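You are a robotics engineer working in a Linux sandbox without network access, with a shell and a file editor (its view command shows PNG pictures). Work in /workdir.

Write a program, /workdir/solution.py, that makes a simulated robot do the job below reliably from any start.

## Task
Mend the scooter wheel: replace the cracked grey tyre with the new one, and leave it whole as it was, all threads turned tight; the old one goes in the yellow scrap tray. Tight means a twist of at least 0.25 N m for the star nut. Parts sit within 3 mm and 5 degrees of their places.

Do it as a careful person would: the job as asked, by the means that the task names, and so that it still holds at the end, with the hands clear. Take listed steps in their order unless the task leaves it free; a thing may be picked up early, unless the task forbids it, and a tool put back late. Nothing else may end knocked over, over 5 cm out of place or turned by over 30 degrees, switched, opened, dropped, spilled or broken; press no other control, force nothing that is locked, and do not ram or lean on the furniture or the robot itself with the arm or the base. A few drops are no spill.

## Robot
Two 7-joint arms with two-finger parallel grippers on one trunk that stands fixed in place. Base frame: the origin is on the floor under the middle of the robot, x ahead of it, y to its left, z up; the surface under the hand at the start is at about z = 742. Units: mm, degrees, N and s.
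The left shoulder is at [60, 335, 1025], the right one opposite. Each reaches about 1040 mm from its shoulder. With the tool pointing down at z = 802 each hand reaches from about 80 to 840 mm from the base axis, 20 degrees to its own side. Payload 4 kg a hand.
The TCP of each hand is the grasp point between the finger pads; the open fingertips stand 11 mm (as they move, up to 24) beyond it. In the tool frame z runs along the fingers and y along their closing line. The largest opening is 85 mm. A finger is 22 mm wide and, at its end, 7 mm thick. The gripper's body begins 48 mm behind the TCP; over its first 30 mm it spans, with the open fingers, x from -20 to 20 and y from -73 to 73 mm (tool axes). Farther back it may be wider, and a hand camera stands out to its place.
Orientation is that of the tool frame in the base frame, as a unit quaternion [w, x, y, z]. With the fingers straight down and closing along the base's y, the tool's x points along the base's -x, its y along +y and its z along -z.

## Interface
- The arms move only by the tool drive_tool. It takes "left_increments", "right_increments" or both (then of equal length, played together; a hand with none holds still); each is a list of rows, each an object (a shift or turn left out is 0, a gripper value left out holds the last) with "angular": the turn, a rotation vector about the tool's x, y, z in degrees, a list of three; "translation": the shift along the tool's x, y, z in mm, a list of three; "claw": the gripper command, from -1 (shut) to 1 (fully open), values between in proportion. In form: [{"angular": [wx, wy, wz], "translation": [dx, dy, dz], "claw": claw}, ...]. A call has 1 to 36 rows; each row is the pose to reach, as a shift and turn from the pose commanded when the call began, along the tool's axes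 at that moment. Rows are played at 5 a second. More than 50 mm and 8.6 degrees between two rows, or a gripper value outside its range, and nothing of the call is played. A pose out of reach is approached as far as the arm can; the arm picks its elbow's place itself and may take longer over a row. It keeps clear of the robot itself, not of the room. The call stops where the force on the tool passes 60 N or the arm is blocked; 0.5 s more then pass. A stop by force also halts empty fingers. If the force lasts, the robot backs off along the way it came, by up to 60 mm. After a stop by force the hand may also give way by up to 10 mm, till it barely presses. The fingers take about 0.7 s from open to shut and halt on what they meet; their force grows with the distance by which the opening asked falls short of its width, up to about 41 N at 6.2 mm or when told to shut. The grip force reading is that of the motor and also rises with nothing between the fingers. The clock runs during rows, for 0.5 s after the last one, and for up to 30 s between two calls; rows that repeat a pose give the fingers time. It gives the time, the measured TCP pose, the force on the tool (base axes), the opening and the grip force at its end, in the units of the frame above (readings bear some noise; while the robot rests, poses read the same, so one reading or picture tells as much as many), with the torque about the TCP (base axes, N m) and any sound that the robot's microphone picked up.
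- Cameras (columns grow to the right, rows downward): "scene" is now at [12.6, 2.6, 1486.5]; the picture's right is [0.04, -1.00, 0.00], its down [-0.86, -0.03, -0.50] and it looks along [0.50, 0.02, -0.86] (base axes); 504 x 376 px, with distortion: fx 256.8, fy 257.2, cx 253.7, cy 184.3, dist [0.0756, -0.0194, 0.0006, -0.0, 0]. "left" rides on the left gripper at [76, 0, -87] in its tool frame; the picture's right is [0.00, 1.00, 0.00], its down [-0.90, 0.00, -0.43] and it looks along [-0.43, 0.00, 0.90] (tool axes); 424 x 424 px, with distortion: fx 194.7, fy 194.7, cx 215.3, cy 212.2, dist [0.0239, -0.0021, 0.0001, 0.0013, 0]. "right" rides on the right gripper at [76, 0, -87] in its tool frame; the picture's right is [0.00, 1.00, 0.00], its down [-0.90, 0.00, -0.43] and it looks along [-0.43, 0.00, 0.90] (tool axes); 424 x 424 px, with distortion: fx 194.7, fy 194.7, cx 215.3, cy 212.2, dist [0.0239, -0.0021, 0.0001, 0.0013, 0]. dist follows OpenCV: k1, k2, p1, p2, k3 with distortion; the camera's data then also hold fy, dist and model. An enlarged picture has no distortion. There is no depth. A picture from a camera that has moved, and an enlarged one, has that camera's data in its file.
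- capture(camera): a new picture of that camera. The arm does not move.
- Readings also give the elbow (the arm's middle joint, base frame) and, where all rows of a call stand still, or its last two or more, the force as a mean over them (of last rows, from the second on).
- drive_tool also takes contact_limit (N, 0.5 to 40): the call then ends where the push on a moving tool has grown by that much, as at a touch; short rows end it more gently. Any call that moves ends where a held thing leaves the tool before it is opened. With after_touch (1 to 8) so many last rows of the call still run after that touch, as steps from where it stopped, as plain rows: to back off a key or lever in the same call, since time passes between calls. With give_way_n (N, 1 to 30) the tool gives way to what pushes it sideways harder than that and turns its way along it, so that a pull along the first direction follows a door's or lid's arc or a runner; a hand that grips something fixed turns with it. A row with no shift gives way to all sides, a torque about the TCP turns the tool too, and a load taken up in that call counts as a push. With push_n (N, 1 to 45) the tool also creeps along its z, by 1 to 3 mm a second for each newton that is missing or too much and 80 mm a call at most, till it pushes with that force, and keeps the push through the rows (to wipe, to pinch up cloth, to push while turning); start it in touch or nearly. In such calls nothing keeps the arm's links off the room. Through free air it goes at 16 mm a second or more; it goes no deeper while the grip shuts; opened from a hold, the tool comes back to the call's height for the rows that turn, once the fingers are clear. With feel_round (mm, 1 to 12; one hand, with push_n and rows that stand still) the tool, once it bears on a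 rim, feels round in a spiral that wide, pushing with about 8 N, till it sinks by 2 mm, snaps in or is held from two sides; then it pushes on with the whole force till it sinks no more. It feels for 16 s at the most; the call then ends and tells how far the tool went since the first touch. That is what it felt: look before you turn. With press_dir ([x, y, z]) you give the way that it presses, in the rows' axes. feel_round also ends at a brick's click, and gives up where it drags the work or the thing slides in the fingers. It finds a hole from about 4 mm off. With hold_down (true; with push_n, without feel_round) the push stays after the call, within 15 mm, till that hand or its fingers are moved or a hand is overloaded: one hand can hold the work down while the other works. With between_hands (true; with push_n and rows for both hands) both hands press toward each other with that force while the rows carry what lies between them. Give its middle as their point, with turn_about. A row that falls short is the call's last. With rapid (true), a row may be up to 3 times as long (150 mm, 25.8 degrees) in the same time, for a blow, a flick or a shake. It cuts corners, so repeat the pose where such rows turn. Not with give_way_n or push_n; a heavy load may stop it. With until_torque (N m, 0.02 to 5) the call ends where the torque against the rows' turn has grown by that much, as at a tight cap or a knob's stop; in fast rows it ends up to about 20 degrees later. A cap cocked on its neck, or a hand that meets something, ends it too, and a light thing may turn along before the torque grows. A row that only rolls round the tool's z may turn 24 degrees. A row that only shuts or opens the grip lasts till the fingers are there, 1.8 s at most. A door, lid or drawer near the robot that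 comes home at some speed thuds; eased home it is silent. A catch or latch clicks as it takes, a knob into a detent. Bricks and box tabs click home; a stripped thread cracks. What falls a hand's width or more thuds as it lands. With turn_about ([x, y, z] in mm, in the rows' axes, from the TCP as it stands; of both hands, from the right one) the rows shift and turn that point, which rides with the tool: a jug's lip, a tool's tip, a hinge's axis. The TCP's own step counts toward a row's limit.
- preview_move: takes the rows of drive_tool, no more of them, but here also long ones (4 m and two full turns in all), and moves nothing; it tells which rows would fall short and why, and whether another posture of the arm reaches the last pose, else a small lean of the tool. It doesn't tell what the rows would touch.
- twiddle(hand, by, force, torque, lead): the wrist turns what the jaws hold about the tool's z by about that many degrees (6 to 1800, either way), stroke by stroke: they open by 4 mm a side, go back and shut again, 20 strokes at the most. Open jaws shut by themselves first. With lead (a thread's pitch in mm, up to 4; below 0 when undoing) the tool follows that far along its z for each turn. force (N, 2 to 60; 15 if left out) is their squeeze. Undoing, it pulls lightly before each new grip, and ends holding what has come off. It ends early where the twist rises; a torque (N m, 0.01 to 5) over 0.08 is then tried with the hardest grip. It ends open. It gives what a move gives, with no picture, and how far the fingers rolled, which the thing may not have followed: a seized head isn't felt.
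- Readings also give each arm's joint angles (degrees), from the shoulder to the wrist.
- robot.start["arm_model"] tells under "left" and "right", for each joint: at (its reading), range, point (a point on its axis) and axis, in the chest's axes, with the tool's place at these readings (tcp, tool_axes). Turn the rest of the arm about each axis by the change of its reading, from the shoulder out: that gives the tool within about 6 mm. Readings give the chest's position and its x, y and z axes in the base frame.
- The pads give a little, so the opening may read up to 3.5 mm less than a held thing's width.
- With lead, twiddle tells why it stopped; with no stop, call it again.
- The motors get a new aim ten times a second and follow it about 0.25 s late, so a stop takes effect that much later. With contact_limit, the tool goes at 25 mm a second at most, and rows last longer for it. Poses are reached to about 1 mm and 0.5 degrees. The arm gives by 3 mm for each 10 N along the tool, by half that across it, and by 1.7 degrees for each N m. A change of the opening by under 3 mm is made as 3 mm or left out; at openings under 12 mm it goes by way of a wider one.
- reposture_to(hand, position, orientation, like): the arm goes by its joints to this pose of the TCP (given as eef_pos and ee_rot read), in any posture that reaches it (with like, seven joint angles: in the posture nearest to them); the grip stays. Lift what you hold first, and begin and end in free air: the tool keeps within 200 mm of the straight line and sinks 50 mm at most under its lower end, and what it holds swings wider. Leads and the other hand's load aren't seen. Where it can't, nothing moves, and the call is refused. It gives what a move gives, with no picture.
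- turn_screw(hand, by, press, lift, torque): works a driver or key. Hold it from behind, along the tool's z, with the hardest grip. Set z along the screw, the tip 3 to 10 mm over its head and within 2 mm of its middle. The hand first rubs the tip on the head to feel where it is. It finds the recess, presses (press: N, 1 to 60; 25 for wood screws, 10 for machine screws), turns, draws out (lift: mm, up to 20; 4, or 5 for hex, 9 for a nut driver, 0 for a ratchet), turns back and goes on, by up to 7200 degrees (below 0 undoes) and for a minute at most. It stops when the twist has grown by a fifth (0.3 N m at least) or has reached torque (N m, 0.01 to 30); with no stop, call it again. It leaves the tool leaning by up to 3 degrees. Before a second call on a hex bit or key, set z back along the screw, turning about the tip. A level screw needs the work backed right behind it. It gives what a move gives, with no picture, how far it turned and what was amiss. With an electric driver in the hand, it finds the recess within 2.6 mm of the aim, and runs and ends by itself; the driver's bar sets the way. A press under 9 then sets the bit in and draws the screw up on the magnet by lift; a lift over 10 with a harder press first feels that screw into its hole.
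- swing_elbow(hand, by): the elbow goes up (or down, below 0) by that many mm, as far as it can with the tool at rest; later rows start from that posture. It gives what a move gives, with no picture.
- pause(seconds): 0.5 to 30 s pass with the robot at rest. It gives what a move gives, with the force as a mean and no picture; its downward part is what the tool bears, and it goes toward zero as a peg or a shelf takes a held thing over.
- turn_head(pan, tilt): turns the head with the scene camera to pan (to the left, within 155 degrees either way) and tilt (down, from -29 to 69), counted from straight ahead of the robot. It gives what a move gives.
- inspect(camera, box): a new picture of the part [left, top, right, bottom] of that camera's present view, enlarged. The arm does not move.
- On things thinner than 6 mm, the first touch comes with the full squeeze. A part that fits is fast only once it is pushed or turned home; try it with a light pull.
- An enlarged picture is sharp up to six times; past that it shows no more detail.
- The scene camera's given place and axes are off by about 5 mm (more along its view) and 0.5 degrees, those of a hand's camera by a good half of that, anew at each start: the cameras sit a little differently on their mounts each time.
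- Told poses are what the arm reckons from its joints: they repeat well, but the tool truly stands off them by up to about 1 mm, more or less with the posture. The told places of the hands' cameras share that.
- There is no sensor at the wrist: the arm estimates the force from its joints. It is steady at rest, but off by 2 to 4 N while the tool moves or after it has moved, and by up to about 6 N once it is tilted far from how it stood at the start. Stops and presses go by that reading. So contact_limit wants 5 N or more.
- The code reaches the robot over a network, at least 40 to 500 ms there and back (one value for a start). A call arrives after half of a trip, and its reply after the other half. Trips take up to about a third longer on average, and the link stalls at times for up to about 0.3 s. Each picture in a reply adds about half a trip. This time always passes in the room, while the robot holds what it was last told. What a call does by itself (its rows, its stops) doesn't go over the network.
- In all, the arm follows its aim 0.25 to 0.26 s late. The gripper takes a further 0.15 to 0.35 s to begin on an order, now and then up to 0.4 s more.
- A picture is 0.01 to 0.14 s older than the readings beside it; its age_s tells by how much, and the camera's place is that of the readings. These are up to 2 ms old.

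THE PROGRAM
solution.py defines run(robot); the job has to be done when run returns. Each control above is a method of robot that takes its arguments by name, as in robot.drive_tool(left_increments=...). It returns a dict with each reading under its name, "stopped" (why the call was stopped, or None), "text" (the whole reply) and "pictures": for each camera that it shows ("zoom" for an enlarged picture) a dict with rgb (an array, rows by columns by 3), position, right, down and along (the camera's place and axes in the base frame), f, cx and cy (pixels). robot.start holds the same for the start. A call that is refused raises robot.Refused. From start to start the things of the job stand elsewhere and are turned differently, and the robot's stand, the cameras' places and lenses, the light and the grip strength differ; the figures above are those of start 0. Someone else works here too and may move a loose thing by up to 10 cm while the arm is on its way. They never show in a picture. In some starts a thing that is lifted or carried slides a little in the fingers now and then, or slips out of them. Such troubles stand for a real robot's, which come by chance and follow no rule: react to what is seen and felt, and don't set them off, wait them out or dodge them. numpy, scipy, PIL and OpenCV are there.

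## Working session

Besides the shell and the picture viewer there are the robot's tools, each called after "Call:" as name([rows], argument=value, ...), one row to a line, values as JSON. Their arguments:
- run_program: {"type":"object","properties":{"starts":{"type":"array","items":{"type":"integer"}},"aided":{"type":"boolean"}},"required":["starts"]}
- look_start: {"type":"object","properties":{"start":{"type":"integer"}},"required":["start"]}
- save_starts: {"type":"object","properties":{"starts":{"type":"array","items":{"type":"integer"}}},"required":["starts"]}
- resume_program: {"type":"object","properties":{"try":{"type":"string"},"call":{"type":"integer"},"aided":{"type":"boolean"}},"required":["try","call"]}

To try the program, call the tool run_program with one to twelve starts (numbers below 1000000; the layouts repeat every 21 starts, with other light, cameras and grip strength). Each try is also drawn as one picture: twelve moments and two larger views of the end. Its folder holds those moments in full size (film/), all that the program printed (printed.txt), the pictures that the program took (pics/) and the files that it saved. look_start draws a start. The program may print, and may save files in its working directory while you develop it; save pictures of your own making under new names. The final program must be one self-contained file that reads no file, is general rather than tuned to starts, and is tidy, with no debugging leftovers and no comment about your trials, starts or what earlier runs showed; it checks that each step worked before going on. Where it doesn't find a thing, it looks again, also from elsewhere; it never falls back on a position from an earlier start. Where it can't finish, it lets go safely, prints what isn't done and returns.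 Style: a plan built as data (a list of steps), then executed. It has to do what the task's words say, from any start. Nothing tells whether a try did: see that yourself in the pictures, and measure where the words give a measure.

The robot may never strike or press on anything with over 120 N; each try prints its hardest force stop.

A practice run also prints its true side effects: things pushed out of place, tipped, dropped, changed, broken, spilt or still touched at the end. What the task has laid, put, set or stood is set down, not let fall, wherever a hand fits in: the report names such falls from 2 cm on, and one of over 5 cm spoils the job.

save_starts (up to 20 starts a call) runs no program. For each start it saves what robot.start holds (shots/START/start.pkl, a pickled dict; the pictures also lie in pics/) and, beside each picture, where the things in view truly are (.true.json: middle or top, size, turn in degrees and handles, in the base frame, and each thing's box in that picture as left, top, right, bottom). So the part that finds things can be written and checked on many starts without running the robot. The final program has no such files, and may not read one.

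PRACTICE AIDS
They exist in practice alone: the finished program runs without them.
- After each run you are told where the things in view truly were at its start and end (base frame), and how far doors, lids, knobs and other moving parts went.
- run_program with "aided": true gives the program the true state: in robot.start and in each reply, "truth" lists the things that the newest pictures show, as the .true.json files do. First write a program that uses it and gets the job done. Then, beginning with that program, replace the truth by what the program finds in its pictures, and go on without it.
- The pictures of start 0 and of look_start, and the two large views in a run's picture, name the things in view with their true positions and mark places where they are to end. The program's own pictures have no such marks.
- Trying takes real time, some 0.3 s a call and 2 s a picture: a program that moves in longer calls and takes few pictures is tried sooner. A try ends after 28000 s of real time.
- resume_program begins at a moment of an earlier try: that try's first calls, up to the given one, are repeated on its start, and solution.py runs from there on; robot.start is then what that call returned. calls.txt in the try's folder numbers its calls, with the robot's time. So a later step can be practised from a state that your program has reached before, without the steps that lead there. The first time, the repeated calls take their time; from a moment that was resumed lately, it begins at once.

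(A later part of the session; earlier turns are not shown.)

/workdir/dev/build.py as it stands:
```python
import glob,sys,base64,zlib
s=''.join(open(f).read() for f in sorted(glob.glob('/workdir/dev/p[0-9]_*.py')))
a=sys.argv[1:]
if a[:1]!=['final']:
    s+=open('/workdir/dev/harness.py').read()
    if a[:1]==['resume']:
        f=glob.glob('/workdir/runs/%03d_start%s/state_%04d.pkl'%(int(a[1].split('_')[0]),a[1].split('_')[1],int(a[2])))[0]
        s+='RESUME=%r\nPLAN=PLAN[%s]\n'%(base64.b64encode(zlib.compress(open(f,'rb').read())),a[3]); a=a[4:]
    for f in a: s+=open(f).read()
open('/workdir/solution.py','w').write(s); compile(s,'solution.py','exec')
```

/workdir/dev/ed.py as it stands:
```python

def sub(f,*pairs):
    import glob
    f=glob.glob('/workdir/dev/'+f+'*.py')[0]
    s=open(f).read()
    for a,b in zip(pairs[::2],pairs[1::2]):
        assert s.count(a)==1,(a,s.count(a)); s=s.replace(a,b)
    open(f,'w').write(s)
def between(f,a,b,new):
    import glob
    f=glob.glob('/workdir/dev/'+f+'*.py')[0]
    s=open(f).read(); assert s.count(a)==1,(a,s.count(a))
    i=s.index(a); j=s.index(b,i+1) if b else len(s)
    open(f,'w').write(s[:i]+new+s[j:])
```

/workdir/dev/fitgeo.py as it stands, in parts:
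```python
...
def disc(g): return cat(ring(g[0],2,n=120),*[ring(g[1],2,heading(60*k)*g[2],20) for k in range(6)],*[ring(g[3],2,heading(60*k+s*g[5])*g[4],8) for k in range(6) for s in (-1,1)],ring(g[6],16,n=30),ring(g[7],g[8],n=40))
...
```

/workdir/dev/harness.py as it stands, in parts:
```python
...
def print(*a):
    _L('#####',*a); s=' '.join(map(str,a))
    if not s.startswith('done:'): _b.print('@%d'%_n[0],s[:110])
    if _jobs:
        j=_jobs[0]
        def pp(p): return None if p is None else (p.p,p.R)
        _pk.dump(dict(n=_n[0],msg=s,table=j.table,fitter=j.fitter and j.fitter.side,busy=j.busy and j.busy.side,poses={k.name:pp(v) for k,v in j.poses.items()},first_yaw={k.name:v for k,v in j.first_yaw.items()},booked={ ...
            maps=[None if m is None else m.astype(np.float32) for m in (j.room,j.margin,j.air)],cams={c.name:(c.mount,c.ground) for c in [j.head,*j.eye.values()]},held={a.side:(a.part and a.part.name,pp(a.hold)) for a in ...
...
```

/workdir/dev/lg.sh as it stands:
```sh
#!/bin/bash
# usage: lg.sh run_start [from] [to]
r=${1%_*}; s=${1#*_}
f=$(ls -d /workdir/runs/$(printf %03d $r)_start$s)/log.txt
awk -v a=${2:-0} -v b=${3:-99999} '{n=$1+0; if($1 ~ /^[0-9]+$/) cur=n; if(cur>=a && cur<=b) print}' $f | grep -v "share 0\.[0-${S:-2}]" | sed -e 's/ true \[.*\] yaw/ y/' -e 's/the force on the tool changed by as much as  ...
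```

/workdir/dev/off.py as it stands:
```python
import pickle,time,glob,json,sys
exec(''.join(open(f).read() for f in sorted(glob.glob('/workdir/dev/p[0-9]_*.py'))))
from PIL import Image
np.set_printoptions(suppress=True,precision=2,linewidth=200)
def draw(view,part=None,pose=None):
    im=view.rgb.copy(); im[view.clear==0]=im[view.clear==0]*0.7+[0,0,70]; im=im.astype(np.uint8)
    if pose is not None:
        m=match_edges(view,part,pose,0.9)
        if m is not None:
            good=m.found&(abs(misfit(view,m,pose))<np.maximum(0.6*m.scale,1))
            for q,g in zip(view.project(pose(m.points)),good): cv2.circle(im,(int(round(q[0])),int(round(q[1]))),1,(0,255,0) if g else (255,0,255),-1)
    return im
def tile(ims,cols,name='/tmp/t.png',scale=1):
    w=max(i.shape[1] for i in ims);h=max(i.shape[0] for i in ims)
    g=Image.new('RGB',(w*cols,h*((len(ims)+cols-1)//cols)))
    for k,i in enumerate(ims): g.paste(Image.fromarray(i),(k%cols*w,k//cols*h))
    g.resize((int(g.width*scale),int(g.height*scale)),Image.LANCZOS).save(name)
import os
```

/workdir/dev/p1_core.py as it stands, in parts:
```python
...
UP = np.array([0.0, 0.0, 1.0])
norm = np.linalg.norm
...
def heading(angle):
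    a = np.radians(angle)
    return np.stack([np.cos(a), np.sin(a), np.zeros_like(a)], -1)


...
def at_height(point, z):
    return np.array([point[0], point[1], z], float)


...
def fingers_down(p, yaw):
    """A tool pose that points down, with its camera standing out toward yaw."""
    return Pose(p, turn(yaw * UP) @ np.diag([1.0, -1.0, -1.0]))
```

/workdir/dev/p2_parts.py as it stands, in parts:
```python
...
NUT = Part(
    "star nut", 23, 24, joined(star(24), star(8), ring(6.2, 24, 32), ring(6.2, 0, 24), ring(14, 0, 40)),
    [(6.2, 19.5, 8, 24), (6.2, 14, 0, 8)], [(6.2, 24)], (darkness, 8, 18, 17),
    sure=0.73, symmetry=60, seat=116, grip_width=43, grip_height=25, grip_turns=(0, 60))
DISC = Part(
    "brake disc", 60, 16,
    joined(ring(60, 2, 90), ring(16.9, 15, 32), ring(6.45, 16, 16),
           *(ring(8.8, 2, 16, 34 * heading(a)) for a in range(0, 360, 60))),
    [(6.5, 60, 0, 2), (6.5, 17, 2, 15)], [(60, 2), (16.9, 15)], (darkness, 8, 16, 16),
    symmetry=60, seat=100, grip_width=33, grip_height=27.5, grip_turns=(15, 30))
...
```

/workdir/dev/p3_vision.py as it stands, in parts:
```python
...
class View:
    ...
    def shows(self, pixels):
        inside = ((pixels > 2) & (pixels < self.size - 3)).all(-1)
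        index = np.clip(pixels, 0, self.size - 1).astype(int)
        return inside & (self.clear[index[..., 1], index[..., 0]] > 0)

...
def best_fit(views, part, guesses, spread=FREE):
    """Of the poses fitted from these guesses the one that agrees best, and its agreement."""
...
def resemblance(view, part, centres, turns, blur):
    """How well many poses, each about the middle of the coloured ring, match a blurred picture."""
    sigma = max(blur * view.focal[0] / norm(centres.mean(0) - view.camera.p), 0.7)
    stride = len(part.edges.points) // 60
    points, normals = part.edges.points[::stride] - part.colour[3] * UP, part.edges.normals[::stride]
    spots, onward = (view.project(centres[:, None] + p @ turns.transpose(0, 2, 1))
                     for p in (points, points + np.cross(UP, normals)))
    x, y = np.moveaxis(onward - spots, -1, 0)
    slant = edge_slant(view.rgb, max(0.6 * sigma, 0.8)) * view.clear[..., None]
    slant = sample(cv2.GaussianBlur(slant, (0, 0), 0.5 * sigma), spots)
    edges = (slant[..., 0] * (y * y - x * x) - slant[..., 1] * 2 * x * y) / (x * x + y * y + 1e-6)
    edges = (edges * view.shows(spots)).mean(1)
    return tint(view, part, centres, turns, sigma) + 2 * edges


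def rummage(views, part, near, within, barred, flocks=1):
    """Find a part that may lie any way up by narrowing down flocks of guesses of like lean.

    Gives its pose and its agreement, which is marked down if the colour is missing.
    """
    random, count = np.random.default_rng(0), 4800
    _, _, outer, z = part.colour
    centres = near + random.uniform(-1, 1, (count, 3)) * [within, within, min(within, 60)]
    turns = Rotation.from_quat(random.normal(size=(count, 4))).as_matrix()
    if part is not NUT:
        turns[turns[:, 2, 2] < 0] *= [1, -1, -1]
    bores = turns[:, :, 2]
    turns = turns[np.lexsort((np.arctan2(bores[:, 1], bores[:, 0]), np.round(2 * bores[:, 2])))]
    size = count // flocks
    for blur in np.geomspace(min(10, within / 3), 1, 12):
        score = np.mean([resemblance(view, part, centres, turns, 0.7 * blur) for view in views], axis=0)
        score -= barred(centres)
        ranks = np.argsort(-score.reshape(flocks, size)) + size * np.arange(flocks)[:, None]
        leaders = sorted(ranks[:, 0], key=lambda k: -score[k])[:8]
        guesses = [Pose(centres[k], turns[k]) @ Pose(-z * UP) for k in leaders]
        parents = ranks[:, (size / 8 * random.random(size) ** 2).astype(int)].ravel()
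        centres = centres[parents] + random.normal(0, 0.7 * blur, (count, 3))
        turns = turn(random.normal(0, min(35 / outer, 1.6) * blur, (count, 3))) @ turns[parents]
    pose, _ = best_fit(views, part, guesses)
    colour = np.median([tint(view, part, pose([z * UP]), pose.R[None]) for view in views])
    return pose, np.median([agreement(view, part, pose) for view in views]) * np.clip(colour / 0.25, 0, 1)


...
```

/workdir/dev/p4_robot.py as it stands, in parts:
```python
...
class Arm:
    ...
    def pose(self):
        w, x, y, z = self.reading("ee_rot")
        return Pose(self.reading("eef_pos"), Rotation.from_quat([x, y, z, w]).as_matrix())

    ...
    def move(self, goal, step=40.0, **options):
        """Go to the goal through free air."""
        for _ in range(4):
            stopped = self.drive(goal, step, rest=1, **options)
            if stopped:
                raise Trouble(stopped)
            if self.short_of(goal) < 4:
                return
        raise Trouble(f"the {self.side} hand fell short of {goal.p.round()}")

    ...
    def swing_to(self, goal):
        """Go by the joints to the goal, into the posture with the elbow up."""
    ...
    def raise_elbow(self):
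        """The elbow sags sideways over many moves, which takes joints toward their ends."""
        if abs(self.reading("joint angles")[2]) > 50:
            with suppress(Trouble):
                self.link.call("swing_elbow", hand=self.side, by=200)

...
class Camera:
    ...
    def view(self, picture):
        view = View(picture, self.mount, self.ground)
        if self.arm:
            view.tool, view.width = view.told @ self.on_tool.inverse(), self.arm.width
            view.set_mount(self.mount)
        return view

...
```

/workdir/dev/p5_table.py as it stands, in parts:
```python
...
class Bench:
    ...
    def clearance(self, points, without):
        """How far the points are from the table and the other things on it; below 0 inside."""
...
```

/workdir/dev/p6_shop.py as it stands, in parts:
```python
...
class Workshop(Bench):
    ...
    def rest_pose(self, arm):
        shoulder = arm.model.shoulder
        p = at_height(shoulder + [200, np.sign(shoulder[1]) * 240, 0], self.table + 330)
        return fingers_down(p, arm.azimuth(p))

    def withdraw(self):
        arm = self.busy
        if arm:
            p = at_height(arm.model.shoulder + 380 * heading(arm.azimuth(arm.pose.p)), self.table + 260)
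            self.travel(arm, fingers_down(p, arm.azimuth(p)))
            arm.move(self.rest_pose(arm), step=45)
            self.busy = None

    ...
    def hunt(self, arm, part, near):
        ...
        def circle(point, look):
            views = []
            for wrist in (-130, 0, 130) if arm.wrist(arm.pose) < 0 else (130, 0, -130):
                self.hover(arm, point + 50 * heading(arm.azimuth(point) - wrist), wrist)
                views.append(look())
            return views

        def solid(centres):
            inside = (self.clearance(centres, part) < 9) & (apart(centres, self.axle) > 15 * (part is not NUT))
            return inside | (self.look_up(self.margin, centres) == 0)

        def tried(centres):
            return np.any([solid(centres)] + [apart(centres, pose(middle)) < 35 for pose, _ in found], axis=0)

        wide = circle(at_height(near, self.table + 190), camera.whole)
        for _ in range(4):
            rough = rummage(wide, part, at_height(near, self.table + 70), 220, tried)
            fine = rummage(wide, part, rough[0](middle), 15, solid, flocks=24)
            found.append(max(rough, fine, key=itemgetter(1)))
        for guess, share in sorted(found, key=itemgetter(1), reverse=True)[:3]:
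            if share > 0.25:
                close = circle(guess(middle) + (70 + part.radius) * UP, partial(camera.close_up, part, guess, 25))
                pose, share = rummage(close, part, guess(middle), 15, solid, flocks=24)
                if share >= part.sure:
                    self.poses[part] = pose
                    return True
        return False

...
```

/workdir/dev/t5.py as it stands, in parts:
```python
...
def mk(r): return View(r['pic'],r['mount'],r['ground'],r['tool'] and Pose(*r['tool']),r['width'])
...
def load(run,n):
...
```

View /tmp/t.png

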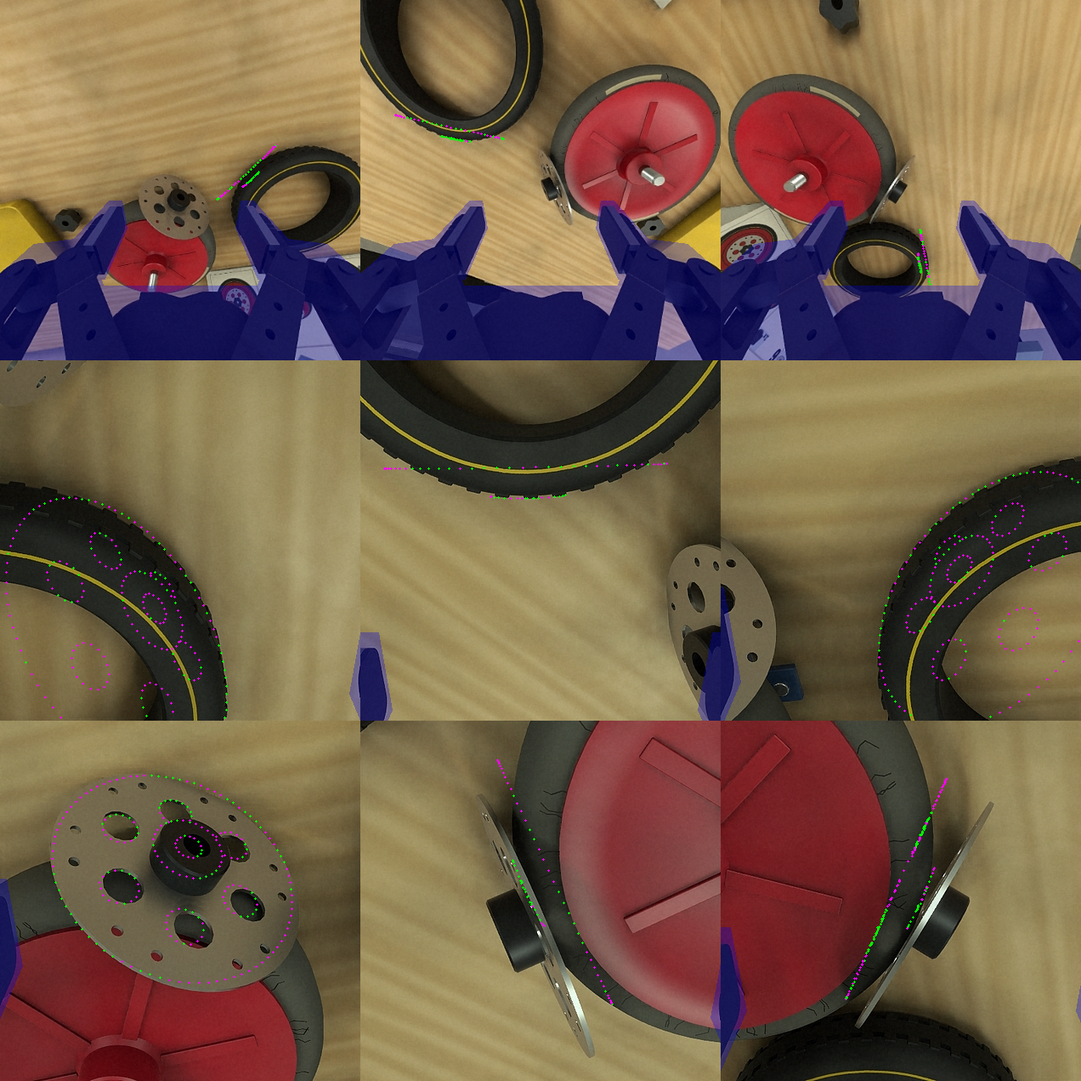

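```bash
cd /workdir/dev && grep -h -B1 "raise_elbow" ../runs/02[45]_*/log.txt | grep J347 | sed -E 's/^([0-9]+) t[0-9]+ ([^ ]+) (.) (\[[^]]*\]).*J347 ([-0-9]+) ([-0-9]+) ([-0-9]+).*/\1 \2 \3 \4 \5 \6/' | awk '{if($2 ~ /raise_elbow/) print $1,$3,$4,$5,$6,p,"->",$7,"J4",$8; p=$7}' | head -50; echo; grep J347 ../runs/025_start35/log.txt | sed -E 's/^([0-9]+) t[0-9]+ ([^ ]+) (.) (\[[^]]*\]).*J347 ([-0-9]+) ([-0-9]+) ([-0-9]+).*/\1 \4 \5 \6 \7/' | awk '$1>250 && $1<311' | tr -d ',' | paste - - ; python - <<'E'
import pickle,numpy as np
s=pickle.load(open('/workdir/shots/0/start.pkl','rb'))
for k in ('left','right'): print(k,s['arm_model'][k]['range'],np.round(s['arm_model'][k]['axis'][:3],2).tolist())
E
```

```text
106 l [410.1, 517.3, 926.6]  -> 23 J4 107
114 l [440.5, 448.6, 835.9] -55 -> -23 J4 112
145 l [457.2, -109.4, 791.6] 64 -> 20 J4 62
207 l [556.2, 408.9, 926.3] 63 -> 18 J4 86
289 r [395.7, -506.9, 793.6] -89 -> -55 J4 106
291 r [388.5, -493.6, 838.2] -50 -> -46 J4 145
324 r [405.9, -482.9, 814.3] -67 -> -7 J4 118
351 r [608.8, -308.8, 785.2] -7 -> -53 J4 83
377 r [440.6, 137.1, 797.2] -74 -> -46 J4 59
86 l [537.6, 279.9, 861.3] -46 -> -19 J4 94
93 l [508.3, 358.4, 871.5] -19 -> 17 J4 101
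117 l [582.3, 295.8, 872.3] 17 -> -4 J4 85
124 l [591.0, 378.1, 871.7] -4 -> 8 J4 83
131 l [622.3, 402.4, 880.8] 8 -> -18 J4 74
174 l [556.8, 375.2, 843.0] -18 -> 6 J4 93
181 l [548.0, 256.9, 873.3] 6 -> -18 J4 91
284 l [517.5, 42.9, 930.4] -54 -> -16 J4 76
291 l [550.2, 354.2, 858.1] 52 -> 27 J4 94
331 l [644.1, 151.8, 930.3] 27 -> -5 J4 57
338 l [530.7, 357.5, 868.4] -5 -> 11 J4 97
345 l [505.3, 284.9, 869.3] 11 -> -25 J4 101
382 l [534.6, 342.3, 930.3] 52 -> 24 J4 92
458 l [540.6, 354.9, 868.4] 24 -> 18 J4 95
179 r [490.4, 87.0, 782.7] -106 -> -47 J4 59
189 r [472.3, 104.3, 797.4] -59 -> -2 J4 70
223 l [561.4, 329.3, 822.9] -2 -> -13 J4 127
233 l [439.3, 369.0, 793.8] -13 -> -20 J4 118
161 r [260.0, -570.0, 1073.0] 78 -> 78 J4 102
164 r [585.2, -337.3, 936.4] 72 -> 28 J4 80
205 r [580.7, -50.4, 917.4] 28 -> -13 J4 64
269 r [262.5, -570.4, 1076.2] 44 -> 54 J4 102
277 r [473.3, -229.1, 935.1] 54 -> 29 J4 101
363 r [585.5, -338.6, 935.8] 29 -> 24 J4 80
471 r [574.6, -346.7, 912.7] 24 -> 18 J4 85
545 r [585.3, -338.7, 934.4] 18 -> 27 J4 80
635 r [447.8, -157.8, 934.6] 27 -> -16 J4 100
288 r [260.6, -569.7, 1061.7] 82 -> 83 J4 104
291 r [576.2, -405.8, 921.4] 141 -> 166 J4 82
294 r [661.0, -374.3, 922.1] 122 -> 157 J4 61
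297 r [582.0, -329.9, 921.3] 157 -> 154 J4 82
300 r [583.7, -326.6, 888.0] 149 -> 155 J4 85
303 r [663.7, -371.5, 888.2] 142 -> 160 J4 64
306 r [578.6, -403.3, 887.1] 160 -> 155 J4 85
309 r [617.3, -191.1, 922.0] 139 -> 147 J4 69
311 r [678.2, -137.3, 922.2] 97 -> 97 J4 47
313 r [680.1, -136.5, 921.4] 97 -> 97 J4 47
315 r [680.6, -137.3, 922.0] 97 -> 97 J4 46
327 r [682.2, -143.3, 954.4] 96 -> 96 J4 44
334 r [644.1, -169.7, 902.4] 96 -> 138 J4 63
337 r [623.0, -215.5, 921.8] 138 -> 151 J4 69

251 [643.6 -169.9 892.8] -1 62 1	252 [644.1 -170.1 923.4] -1 60 1
253 [643.4 -169.8 901.4] -1 62 1	254 [643.4 -169.8 901.4] -1 62 1
260 [603.7 -142.0 920.9] -32 67 114	262 [691.9 -156.8 922.6] -2 42 -1
264 [624.0 -215.1 922.0] 27 69 -117	266 [671.9 -28.9 899.0] 23 33 -123
268 [657.4 3.2 899.8] 3 31 0	270 [638.4 32.1 900.2] -17 32 125
272 [584.0 -131.2 903.8] -16 73 122	274 [672.9 -144.4 903.6] 16 50 7
276 [605.5 -203.9 903.9] 46 75 -106	278 [662.5 2.6 889.0] 39 32 -120
280 [644.7 34.2 889.4] 24 30 7	282 [622.6 65.2 890.4] 5 31 131
284 [371.3 -112.1 991.2] 36 103 11	285 [260.3 -569.9 1061.8] 82 104 -16
288 [260.6 -569.7 1061.7] 83 104 -10	289 [576.3 -406.3 921.4] 141 83 -148
291 [576.2 -405.8 921.4] 166 82 -134	292 [660.8 -374.3 921.6] 122 62 -24
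294 [661.0 -374.3 922.1] 157 61 -8	295 [582.4 -329.7 921.4] 112 83 96
297 [582.0 -329.9 921.3] 154 82 120	298 [583.7 -326.7 887.9] 149 85 115
300 [583.7 -326.6 888.0] 155 85 118	301 [663.2 -371.5 887.7] 142 64 -16
303 [663.7 -371.5 888.2] 160 64 -7	304 [578.6 -403.4 887.1] 148 85 -146
306 [578.6 -403.3 887.1] 155 85 -142	307 [617.6 -191.5 921.4] 139 70 -148
309 [617.3 -191.1 922.0] 147 69 -144	310 [678.2 -137.3 921.8] 97 47 -38
left [[-175.0, 175.0], [-126.0, 126.0], [-175.0, 175.0], [2.0, 145.0], [-175.0, 175.0], [-117.0, 117.0], [-175.0, 175.0]] [[0.0, 0.0, -1.0], [-0.07, 1.0, 0.0], [0.2, 0.01, 0.98]]
right [[-175.0, 175.0], [-126.0, 126.0], [-175.0, 175.0], [2.0, 145.0], [-175.0, 175.0], [-117.0, 117.0], [-175.0, 175.0]] [[0.0, 0.0, 1.0], [0.42, 0.91, 0.0], [-0.28, 0.13, -0.95]]
```

```bash
cd /workdir/dev && python - <<'E'
from ed import *
between('p6','    def withdraw(self):','        for _ in range(4):\n            arm.raise_elbow()','''    def gate(self, arm, toward):
        """The pose by which the hand comes out over the table and leaves it."""
        azimuth = np.clip(arm.azimuth(toward), -40, 40)
        return fingers_down(at_height(arm.model.shoulder + 400 * heading(azimuth), self.table + 260), azimuth)

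    def withdraw(self):
        arm = self.busy
        if arm:
            self.travel(arm, self.gate(arm, arm.pose.p))
            arm.swing_to(self.rest_pose(arm))
            self.busy = None

    def travel(self, arm, goal):
        if self.busy is not arm:
            self.withdraw()
            arm.swing_to(self.gate(arm, goal.p))
            self.busy = arm
''')
sub('p3','''    edges = (edges * view.shows(spots)).mean(1)
''','''    edges = (edges * view.shows(spots)).mean(1)
    if part is not NUT:  # seen edge on, a flat part would match any straight line
        sight = centres - view.camera.p
        edges *= np.minimum(abs((sight * turns[:, :, 2]).sum(1)) / norm(sight, axis=1) / 0.5, 1)
''')
E
cat t15.py; (time OMP_NUM_THREADS=1 python t13.py b) 2>&1 | tail -45
```

```text
from t5 import *
from multiprocessing import Pool
cv2.setNumThreads(1)
def cases():
    out=[]
    for s,p,R in drops():
        t=R[5]['truth'].get(p.name)
        if t and p in (NUT,DISC): out.append(('19_'+s,p,R[3:],t))
    for d in sorted(glob.glob('/workdir/runs/*/views.pkl')):
        run=d.split('/')[-2]
        if run<'021': continue
        A=pickle.load(open(d,'rb')); k=0; seen=[]
        while k<len(A)-2:
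            if all('circle/close_up' in r['who'] for r in A[k:k+3]) and A[k]['fits']:
                f=A[k]['fits'][-1]; p=PARTS[f[0]]; ts=[r['truth'][p.name] for r in A[k:k+3] if p.name in r['truth']]
                name='%d_%s'%(int(run[:3]),run.split('start')[1])
                if ts and p in (NUT,DISC) and norm(ts[0]['centre']-f[1])<45 and sum(norm(np.array(ts[0]['centre'])-c)<3 for c in seen)<2:
                    out.append((name+'@%d'%A[k]['n'],p,A[k:k+3],ts[0])); seen.append(ts[0]['centre'])
                k+=3
            else: k+=1
    return out
if sys.argv[1:]==['make']: pickle.dump([(n,p.name,R,t) for n,p,R,t in cases()],open('/tmp/close.pkl','wb'))
C=[(n,PARTS[p],R,t) for n,p,R,t in pickle.load(open('/tmp/close.pkl','rb'))]
def one(i):
    name,p,R,t=C[i]; V=[mk(r) for r in R]; t0=time.time()
    P,sh=rummage(V,p,np.array(t['centre'])+[6,-5,4],15,lambda c:np.zeros(len(c),bool),24)
    print('%s %s t%d (%.2f %d %d) %s %.0fs'%(name,p.name[:5],t['tilt'],sh,norm(P(p.height/2*UP)-t['centre']),P.tilt,np.array([agreement(v,p,P) for v in V]),time.time()-t0),flush=True)
    return [draw(v,p,P) for v in V] if 60<t['tilt']<120 else []
if __name__=='__main__':
    with Pool(2) as P: ims=sum(P.map(one,range(len(C))),[])
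    tile(ims[:30],6,scale=0.55)
19_10 brake t0 (0.96 2 1) 4s
19_21 brake t51 (0.91 1 51) 3s
19_8 brake t47 (0.78 2 47) 4s
19_9 brake t76 (0.37 22 72) (0.41 216 107) (0.40 268 100) 23s
22_32@87 brake t51 (0.82 1 51) 4s
25_11@150 brake t62 (0.90 1 61) 4s
25_11@203 brake t63 (0.86 2 61) 3s
25_22@134 brake t75 (0.43 26 69) (0.28 213 37) (0.37 116 94) 23s
25_22@182 brake t75 (0.34 26 60) (0.28 215 45) (0.25 74 65) 23s
25_22@220 brake t75 (0.24 204 17) (0.78 1 74) 11s
25_22@244 brake t75 (0.84 0 74) 3s
25_22@272 brake t75 (0.27 228 27) (0.40 40 65) (0.30 122 95) 23s
25_22@297 brake t75 (0.27 226 9) (0.36 164 73) (0.28 114 89) 23s
25_22@329 brake t75 (0.43 17 68) (0.35 116 93) (0.31 224 22) 22s
25_22@377 brake t75 (0.42 27 62) (0.31 207 38) (0.36 213 20) 23s
25_22@403 brake t75 (0.25 206 21) (0.82 1 74) 11s
25_22@427 brake t75 (0.29 165 83) (0.36 216 93) (0.87 0 74) 19s
25_22@454 brake t75 (0.26 230 18) (0.26 129 77) (0.39 39 66) 22s
25_22@479 brake t75 (0.29 230 12) (0.35 155 91) (0.43 4 74) 23s
25_22@511 brake t75 (0.45 23 66) (0.38 129 86) (0.29 211 37) 23s
25_22@553 brake t75 (0.34 26 62) (0.30 202 32) (0.37 213 7) 21s
25_22@580 brake t75 (0.28 205 21) (0.78 1 74) 11s
25_22@604 brake t75 (0.33 169 82) (0.36 223 94) (0.84 0 74) 18s
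25_22@630 brake t75 (0.26 230 15) (0.36 35 64) (0.31 120 102) 22s
25_22@649 brake t75 (0.33 224 36) (0.31 161 89) (0.43 4 74) 22s
25_22@681 brake t75 (0.40 26 68) (0.41 133 92) (0.29 211 38) 21s
25_24@124 brake t55 (0.76 1 54) 3s
25_24@216 brake t0 (0.82 1 0) 3s
25_35@261 brake t58 (0.35 13 49) (0.31 216 15) (0.33 230 97) 22s
25_35@290 brake t58 (0.26 220 19) (0.32 139 114) (0.24 119 76) 19s
25_35@336 brake t58 (0.38 12 50) (0.34 216 13) (0.31 232 95) 20s

real	4m13.470s
user	7m51.226s
sys	0m3.734s
```

```bash
cd /workdir/dev && cat > t20.py <<'E'
from t5 import *
from multiprocessing import Pool
cv2.setNumThreads(1)
if sys.argv[1]=='make':
    out=[]
    for run in ('25_22','25_35','25_11'):
        r,s=run.split('_'); A=pickle.load(open('/workdir/runs/%03d_start%s/views.pkl'%(int(r),s),'rb')); k=0;c=0
        while k<len(A)-2:
            if all('circle/close_up' in r['who'] for r in A[k:k+3]) and A[k]['fits']:
                f=A[k]['fits'][-1]; ts=[r['truth'][DISC.name] for r in A[k:k+3] if DISC.name in r['truth']]
                if ts and norm(ts[0]['centre']-f[1])<60 and c<4: out.append((run,A[k]['n'],A[k:k+3],ts[0])); c+=1
                k+=3
            else: k+=1
    pickle.dump(out,open('/tmp/disc.pkl','wb')); sys.exit()
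C=pickle.load(open('/tmp/disc.pkl','rb'))
def one(a):
    i,z,w,fl=a; run,n,R,t=C[i]; V=[mk(r) for r in R]; B=load(run,n); DISC.colour=(darkness,8,16,z)
    c=np.array(t['centre']); d=(B.axle-c)*[1,1,0]; near=c+d/norm(d)*8-14*UP
    P,sh=rummage(V,DISC,near,w,lambda c:B.clearance(c,DISC)<9,fl)
    return '(%.2f %d %d)'%(sh,norm(P(8*UP)-c),P.tilt-t['tilt'])
with Pool(2) as P:
    for z,w,fl in ((16,15,24),(10,15,24),(16,30,24),(10,30,24),(10,30,1)):
        print(z,w,fl,*P.map(one,[(i,z,w,fl) for i in range(len(C))]),flush=True)
E
python t20.py make; OMP_NUM_THREADS=1 python t20.py go
```

```text
16 15 24 (0.30 23 -10) (0.44 24 15) (0.34 18 -9) (0.50 22 12) (0.28 15 -9) (0.74 1 0) (0.91 0 0) (0.89 1 0)
10 15 24 (0.55 3 0) (0.52 3 -1) (0.58 3 0) (0.77 0 0) (0.84 1 0) (0.75 1 0) (0.91 0 0) (0.90 1 0)
16 30 24 (0.33 22 -11) (0.33 16 -10) (0.33 18 -9) (0.32 18 -12) (0.28 15 -10) (0.75 1 0) (0.91 0 0) (0.90 1 0)
10 30 24 (0.33 21 -12) (0.54 2 -1) (0.85 1 0) (0.80 0 0) (0.84 1 0) (0.75 1 0) (0.91 0 0) (0.90 1 0)
10 30 1 (0.32 19 -13) (0.51 1 -1) (0.56 3 0) (0.80 0 0) (0.84 1 0) (0.75 1 0) (0.91 0 0) (0.89 1 0)
```

```bash
cd /workdir/dev && python - <<'E'
from ed import *
sub('p2','(darkness, 8, 16, 16)','(darkness, 8, 16, 10)')
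sub('p3','def rummage(views, part, near, within, barred, flocks=1):','def rummage(views, part, near, within, barred, flocks=1, hints=()):',
'    pose, _ = best_fit(views, part, guesses)\n','    pose, _ = best_fit(views, part, [*guesses, *hints])\n')
sub('p6','''            rough = rummage(wide, part, at_height(near, self.table + 70), 220, tried)
            fine = rummage(wide, part, rough[0](middle), 15, solid, flocks=24)
            found.append(max(rough, fine, key=itemgetter(1)))
''','''            guess, _ = rummage(wide, part, at_height(near, self.table + 70), 220, tried)
            found.append(refined(wide, guess))
''','rummage(close, part, guess(middle), 15, solid, flocks=24)','refined(close, guess)',
'''        wide = circle(''','''        def refined(views, guess):
            return rummage(views, part, guess(middle), 15, solid, flocks=24, hints=[guess])

        wide = circle(''')
E
python build.py x3.py
```

```text
(no output)
```

Call:
run_program(starts=[1,2,5], aided=true)

```text
start 1: the program ran to its end; ended at 960 s after 430 calls; force stops 0; side effects: none; picture: runs/026_start1/film.png
truly, at the start (base frame, mm): new tyre middle [727.0, 113.0, 768.0], turned -109.0 degrees; outer rim half middle [710.0, -143.0, 823.0], turned -96.0 degrees; brake disc middle [710.0, -143.0, 854.0], turned -96.0 degrees; star nut middle [710.0, -143.0, 874.0], turned -96.0 degrees; cracked grey tyre middle [710.0, -143.0, 801.0], turned -96.0 degrees; yellow scrap tray top [662.0, -490.0, 750.0], turned 84.0 degrees
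truly, at the end (base frame, mm): inner rim half middle [711.0, -143.0, 788.0], turned -87.0 degrees; new tyre middle [711.0, -142.0, 801.0], turned -125.0 degrees; outer rim half middle [711.0, -143.0, 823.0], turned -87.0 degrees; brake disc middle [710.0, -143.0, 854.0], turned -87.0 degrees; star nut middle [615.0, -281.0, 758.0], turned 11.0 degrees; cracked grey tyre middle [661.0, -491.0, 772.0], turned -120.0 degrees; yellow scrap tray top [663.0, -491.0, 750.0], turned 84.0 degrees
@42 trouble (take off the star nut): DROP star nut at 52: left the tool
  @67 star nut r27 z123 tilt 89/90
@76 trouble (take off the star nut): the star nut sits askew in the fingers
MOVED new tyre 99 100 [51. 40.  0.]
@101 trouble (take off the brake disc): DROP brake disc at 180: left the tool
@139 trouble (take off the outer rim half): DROP outer rim half at 196: left the tool
@182 trouble (put the cracked tyre in the scrap tray): DROP cracked grey tyre at 189: left the tool
  @208 cracked grey tyre r155 z40 tilt 8/8
@277 trouble (fit the new tyre): DROP new tyre at 216: left the tool
@316 trouble (refit the outer rim half): DROP outer rim half at 194: left the tool
@356 trouble (refit the brake disc): DROP brake disc at 126: left the tool
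@389 trouble (refit the star nut and turn it tight): the fingers met something beside the star nut
@398 trouble (refit the star nut and turn it tight): the fingers met something beside the star nut
@407 trouble (refit the star nut and turn it tight): the fingers met something beside the star nut
@416 trouble (refit the star nut and turn it tight): the fingers met something beside the star nut
@425 trouble (refit the star nut and turn it tight): the fingers met something beside the star nut
@430 not done: refit the star nut and turn it tight; clear the hands and look the work over

start 2: the program ran to its end; ended at 1310 s after 465 calls; force stops 0; side effects: none; picture: runs/026_start2/film.png
truly, at the start (base frame, mm): new tyre middle [509.0, 434.0, 766.0], turned 106.0 degrees; outer rim half middle [665.0, 174.0, 822.0], turned -85.0 degrees; brake disc middle [665.0, 174.0, 852.0], turned -85.0 degrees; star nut middle [665.0, 174.0, 872.0], turned -85.0 degrees; cracked grey tyre middle [665.0, 174.0, 799.0], turned -85.0 degrees; yellow scrap tray top [685.0, -175.0, 748.0], turned 95.0 degrees; yellow scrap tray middle [685.0, -175.0, 759.0], turned -85.0 degrees
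truly, at the end (base frame, mm): new tyre middle [665.0, 174.0, 799.0], turned 75.0 degrees; outer rim half middle [665.0, 174.0, 822.0], turned -85.0 degrees; brake disc middle [665.0, 174.0, 852.0], turned -86.0 degrees; star nut middle [665.0, 174.0, 872.0], turned -19.0 degrees; cracked grey tyre middle [687.0, -179.0, 770.0], turned -100.0 degrees; yellow scrap tray top [685.0, -175.0, 748.0], turned 95.0 degrees
@42 trouble (take off the star nut): DROP star nut at 51: left the tool
@62 trouble (take off the brake disc): DROP brake disc at 77: left the tool
  @85 brake disc r42 z106 tilt 30/30
@116 trouble (take off the outer rim half): DROP outer rim half at 90: left the tool
@159 trouble (put the cracked tyre in the scrap tray): DROP cracked grey tyre at 97: left the tool
  @185 cracked grey tyre r29 z40 tilt 25/26
MOVED star nut 215 216 [25. 17.  3.]
@217 trouble (fit the new tyre): DROP new tyre at 19: left the tool
  @242 new tyre r49 z44 tilt 16/16
@274 trouble (refit the outer rim half): DROP outer rim half at 193: left the tool
@289 trouble (refit the outer rim half): stopped in row 4 (left hand): the held thing left the tool; the commanded 
@355 trouble (refit the brake disc): DROP brake disc at 182: left the tool
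@372 trouble (refit the brake disc): stopped in row 7 (left hand): the held thing left the tool; the commanded pose
@413 trouble (refit the star nut and turn it tight): DROP star nut at 65: left the tool
  @418 star nut r81 z79 tilt 0/0

start 5: the program ran to its end; ended at 1329 s after 446 calls; force stops 0; side effects: none; picture: runs/026_start5/film.png
truly, at the start (base frame, mm): new tyre middle [612.0, 166.0, 758.0], turned 45.0 degrees; outer rim half middle [687.0, -123.0, 814.0], turned -100.0 degrees; brake disc middle [687.0, -123.0, 844.0], turned -100.0 degrees; star nut middle [687.0, -123.0, 864.0], turned -100.0 degrees; cracked grey tyre middle [687.0, -123.0, 791.0], turned -100.0 degrees; yellow scrap tray top [615.0, -465.0, 740.0], turned 80.0 degrees
truly, at the end (base frame, mm): new tyre middle [688.0, -123.0, 791.0], turned 21.0 degrees; outer rim half middle [687.0, -123.0, 814.0], turned -100.0 degrees; brake disc middle [687.0, -123.0, 844.0], turned -160.0 degrees; star nut middle [687.0, -123.0, 864.0], turned -109.0 degrees; cracked grey tyre middle [614.0, -466.0, 762.0], turned -132.0 degrees; yellow scrap tray top [614.0, -468.0, 740.0], turned 80.0 degrees
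@42 trouble (take off the star nut): DROP star nut at 124: left the tool
  @49 star nut r143 z22 tilt 179/180
  @67 star nut r370 z20 tilt 89/90
@98 trouble (take off the brake disc): DROP brake disc at 54: left the tool
  @121 brake disc r109 z53 tilt 65/66
@153 trouble (take off the outer rim half): DROP outer rim half at 122: left the tool
  @174 outer rim half r124 z49 tilt 42/43
@210 trouble (put the cracked tyre in the scrap tray): DROP cracked grey tyre at 231: left the tool
  @236 cracked grey tyre r208 z28 tilt 4/4
@267 trouble (fit the new tyre): DROP new tyre at 116: left the tool
  @288 new tyre r103 z33 tilt 21/21
@320 trouble (refit the outer rim half): DROP outer rim half at 216: left the tool
@359 trouble (refit the brake disc): DROP brake disc at 97: left the tool
@398 trouble (refit the star nut and turn it tight): DROP star nut at 115: left the tool
```

```bash
cd /workdir/dev && W=230 S=7 ./lg.sh 26_1 376 400; grep -n "outer rim half.*true" ../runs/026_start1/log.txt | sed -E 's/^[0-9]+: +([0-9]+).* yaw ([-0-9.]+) tilt [0-9]+$/\1 \2/' | uniq | paste -s | cut -c1-700; W=200 S=7 ./lg.sh 26_2 213 217
```

```text
376 t885 slide_on/lower/sink r [711.1 -142.8 875.9] yaw 9.2 tilt 0.5 F [-0.2 -0.5 -1.6] Tz -0.13 w 32.8 g 43.4 J347 5 39 -5
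377 t887 slide_on/lower/sink r [710.8 -143.1 872.5] yaw 9.2 tilt 0.5 F [-0.3 -0.7 4.2] Tz -0.05 w 32.8 g 44.0 J347 5 40 -5
378 t889 slide_on/let_go/fingers r [710.8 -143.1 872.4] yaw 9.2 tilt 0.4 F [-0.3 -0.2 -0.2] Tz -0.04 w 46.4 g 0.0 J347 5 39 -5
379 t890 slide_on/let_go/move r [710.6 -143.2 898.0] yaw 9.2 tilt 0.4 F [-1.0 0.1 -1.1] Tz -0.25 w 46.4 g 0.0 J347 5 37 -5
380 t891 slide_on/let_go/move r [710.9 -143.1 902.0] yaw 9.2 tilt 0.4 F [-0.8 0.4 -0.5] Tz -0.21 w 46.4 g 0.1 J347 5 36 -5
381 t893 locate/hover/travel r [710.2 -143.7 914.5] yaw 9.2 tilt 0.3 F [-0.7 -0.3 -0.6] Tz -0.03 w 46.4 g 0.1 J347 5 33 -5
382 t894 shift/locate/fingers r [710.2 -143.7 914.4] yaw 9.2 tilt 0.3 F [-0.7 -0.3 -0.6] Tz -0.02 w 85.1 g 0.1 J347 5 33 -5
    383 shift/locate/glance brake disc [ 710.87 -143.2   844.96] yaw 24.1 tilt 0.0 share 0.95 ERR [-0.1 -0.2 -1. ] y -96.0 tilt 0
##### done: refit the brake disc
384 t899 locate/hover/travel r [615.2 -280.6 867.7] yaw 125.0 tilt 0.0 F [-0.2 -0.6 -1.0] Tz -0.1 w 85.1 g 0.0 J347 -22 77 107
    385 shift/locate/glance star nut [ 615.47 -281.06  744.89] yaw -168.6 tilt 0.1 share 0.94 ERR [ 0.5 -0.  -1.1] y 11.0 tilt 0
386 t901 take/straddle/fingers r [615.2 -280.5 867.8] yaw 125.0 tilt 0.0 F [-0.2 -0.6 -1.0] Tz -0.11 w 69.1 g 0.1 J347 -22 77 107
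387 t902 take/straddle/travel r [615.0 -281.2 793.8] yaw 131.2 tilt 0.1 F [-0.1 0.0 -0.9] Tz -0.15 w 69.1 g 0.0 J347 -22 81 111
    388 take/straddle/glance star nut [ 615.24 -281.    745.01] yaw -168.6 tilt 0.0 share 0.98 ERR [ 0.2 -0.  -1. ] y 11.0 tilt 0
389 t904 take/straddle/sink r [616.4 -282.3 785.3] yaw 131.3 tilt 1.0 F [0.2 -0.7 -0.2] Tz -0.21 w 69.1 g 0.2 J347 -22 82 111 stopped in row 5: TOUCH
##### trouble (refit the star nut and turn it tight): the fingers met something beside the star nut
390 t906 recover/let_go/fingers r [612.2 -285.6 783.4] yaw 131.3 tilt 0.3 F [-4.7 -6.3 -1.6] Tz -0.16 w 81.2 g 0.1 J347 -22 81 111
391 t907 recover/let_go/move r [615.8 -281.2 815.5] yaw 131.6 tilt 0.1 F [0.4 -0.6 -2.0] Tz -0.17 w 82.4 g 0.0 J347 -23 79 112
392 t908 recover/let_go/move r [611.3 -285.6 813.2] yaw 131.1 tilt 0.2 F [0.1 -0.2 -1.9] Tz -0.2 w 82.4 g 0.2 J347 -22 80 112
393 t910 locate/hover/travel r [615.8 -281.2 867.4] yaw 125.2 tilt 0.3 F [0.5 -0.4 -0.1] Tz -0.14 w 82.4 g 0.0 J347 -23 76 108
    394 shift/locate/glance star nut [ 615.65 -280.9   744.68] yaw -168.5 tilt 0.2 share 0.95 ERR [ 0.6  0.1 -1.3] y 11.0 tilt 0
395 t911 take/straddle/fingers r [615.8 -281.2 867.3] yaw 125.2 tilt 0.3 F [0.5 -0.5 -0.1] Tz -0.14 w 69.1 g 0.0 J347 -23 76 108
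396 t913 take/straddle/travel r [615.8 -280.3 794.6] yaw 131.6 tilt 0.3 F [0.7 0.4 0.5] Tz -0.11 w 69.1 g 0.0 J347 -22 81 110
    397 take/straddle/glance star nut [ 615.35 -280.95  744.9 ] yaw -168.6 tilt 0.0 share 0.97 ERR [ 0.4  0.1 -1.1] y 11.0 tilt 0
398 t915 take/straddle/sink r [616.1 -282.2 785.0] yaw 131.5 tilt 0.5 F [-0.7 -1.2 0.8] Tz -0.16 w 69.1 g 0.1 J347 -22 81 111 stopped in row 6: TOUCH
##### trouble (refit the star nut and turn it tight): the fingers met something beside the star nut
399 t917 recover/let_go/fingers r [612.8 -286.5 782.4] yaw 131.2 tilt 0.3 F [-5.5 -8.4 -2.3] Tz -0.18 w 81.2 g 0.1 J347 -22 81 111
400 t918 recover/let_go/move r [615.6 -281.2 815.0] yaw 131.5 tilt 0.1 F [0.6 0.1 -0.2] Tz -0.21 w 82.1 g 0.1 J347 -23 79 111
128 -96.0	131 -96.0	133 -96.0	137 -96.0	144 -94.0	146 -94.0	149 -94.0	151 -94.0	155 -94.0	157 -93.0	164 -93.0	305 -93.0	308 -93.0	310 -93.0	314 -93.0	321 -93.0	323 -93.0	326 -93.0	328 -93.0	332 -93.0	334 -97.0	343 -96.0
213 t693 shift/take/fingers l [420.3 409.9 792.0] yaw -74.8 tilt 0.3 F [-0.7 -1.6 0.1] Tz 0.0 w 31.4 g 41.0 J347 -7 120 80
214 t695 shift/take l [420.2 409.8 806.7] yaw -74.9 tilt 0.4 F [0.2 0.3 -5.0] Tz 0.03 w 31.4 g 41.0 J347 -8 119 80
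    215 take/check_hold/glance new tyre [509.13 433.81 756.86] yaw -0.0 tilt 0.4 share 0.96 ERR [ 0.3 -0.1 -2.1] y 106.0 tilt 0
216 t700 slide_on/line_up/travel l [563.4 210.1 931.9] yaw -102.5 tilt 0.3 F [1.2 1.1 -1.0] Tz -0.03 w 39.7 g 0.1 J347 -16 81 81
##### trouble (fit the new tyre): DROP new tyre at 19: left the tool
```

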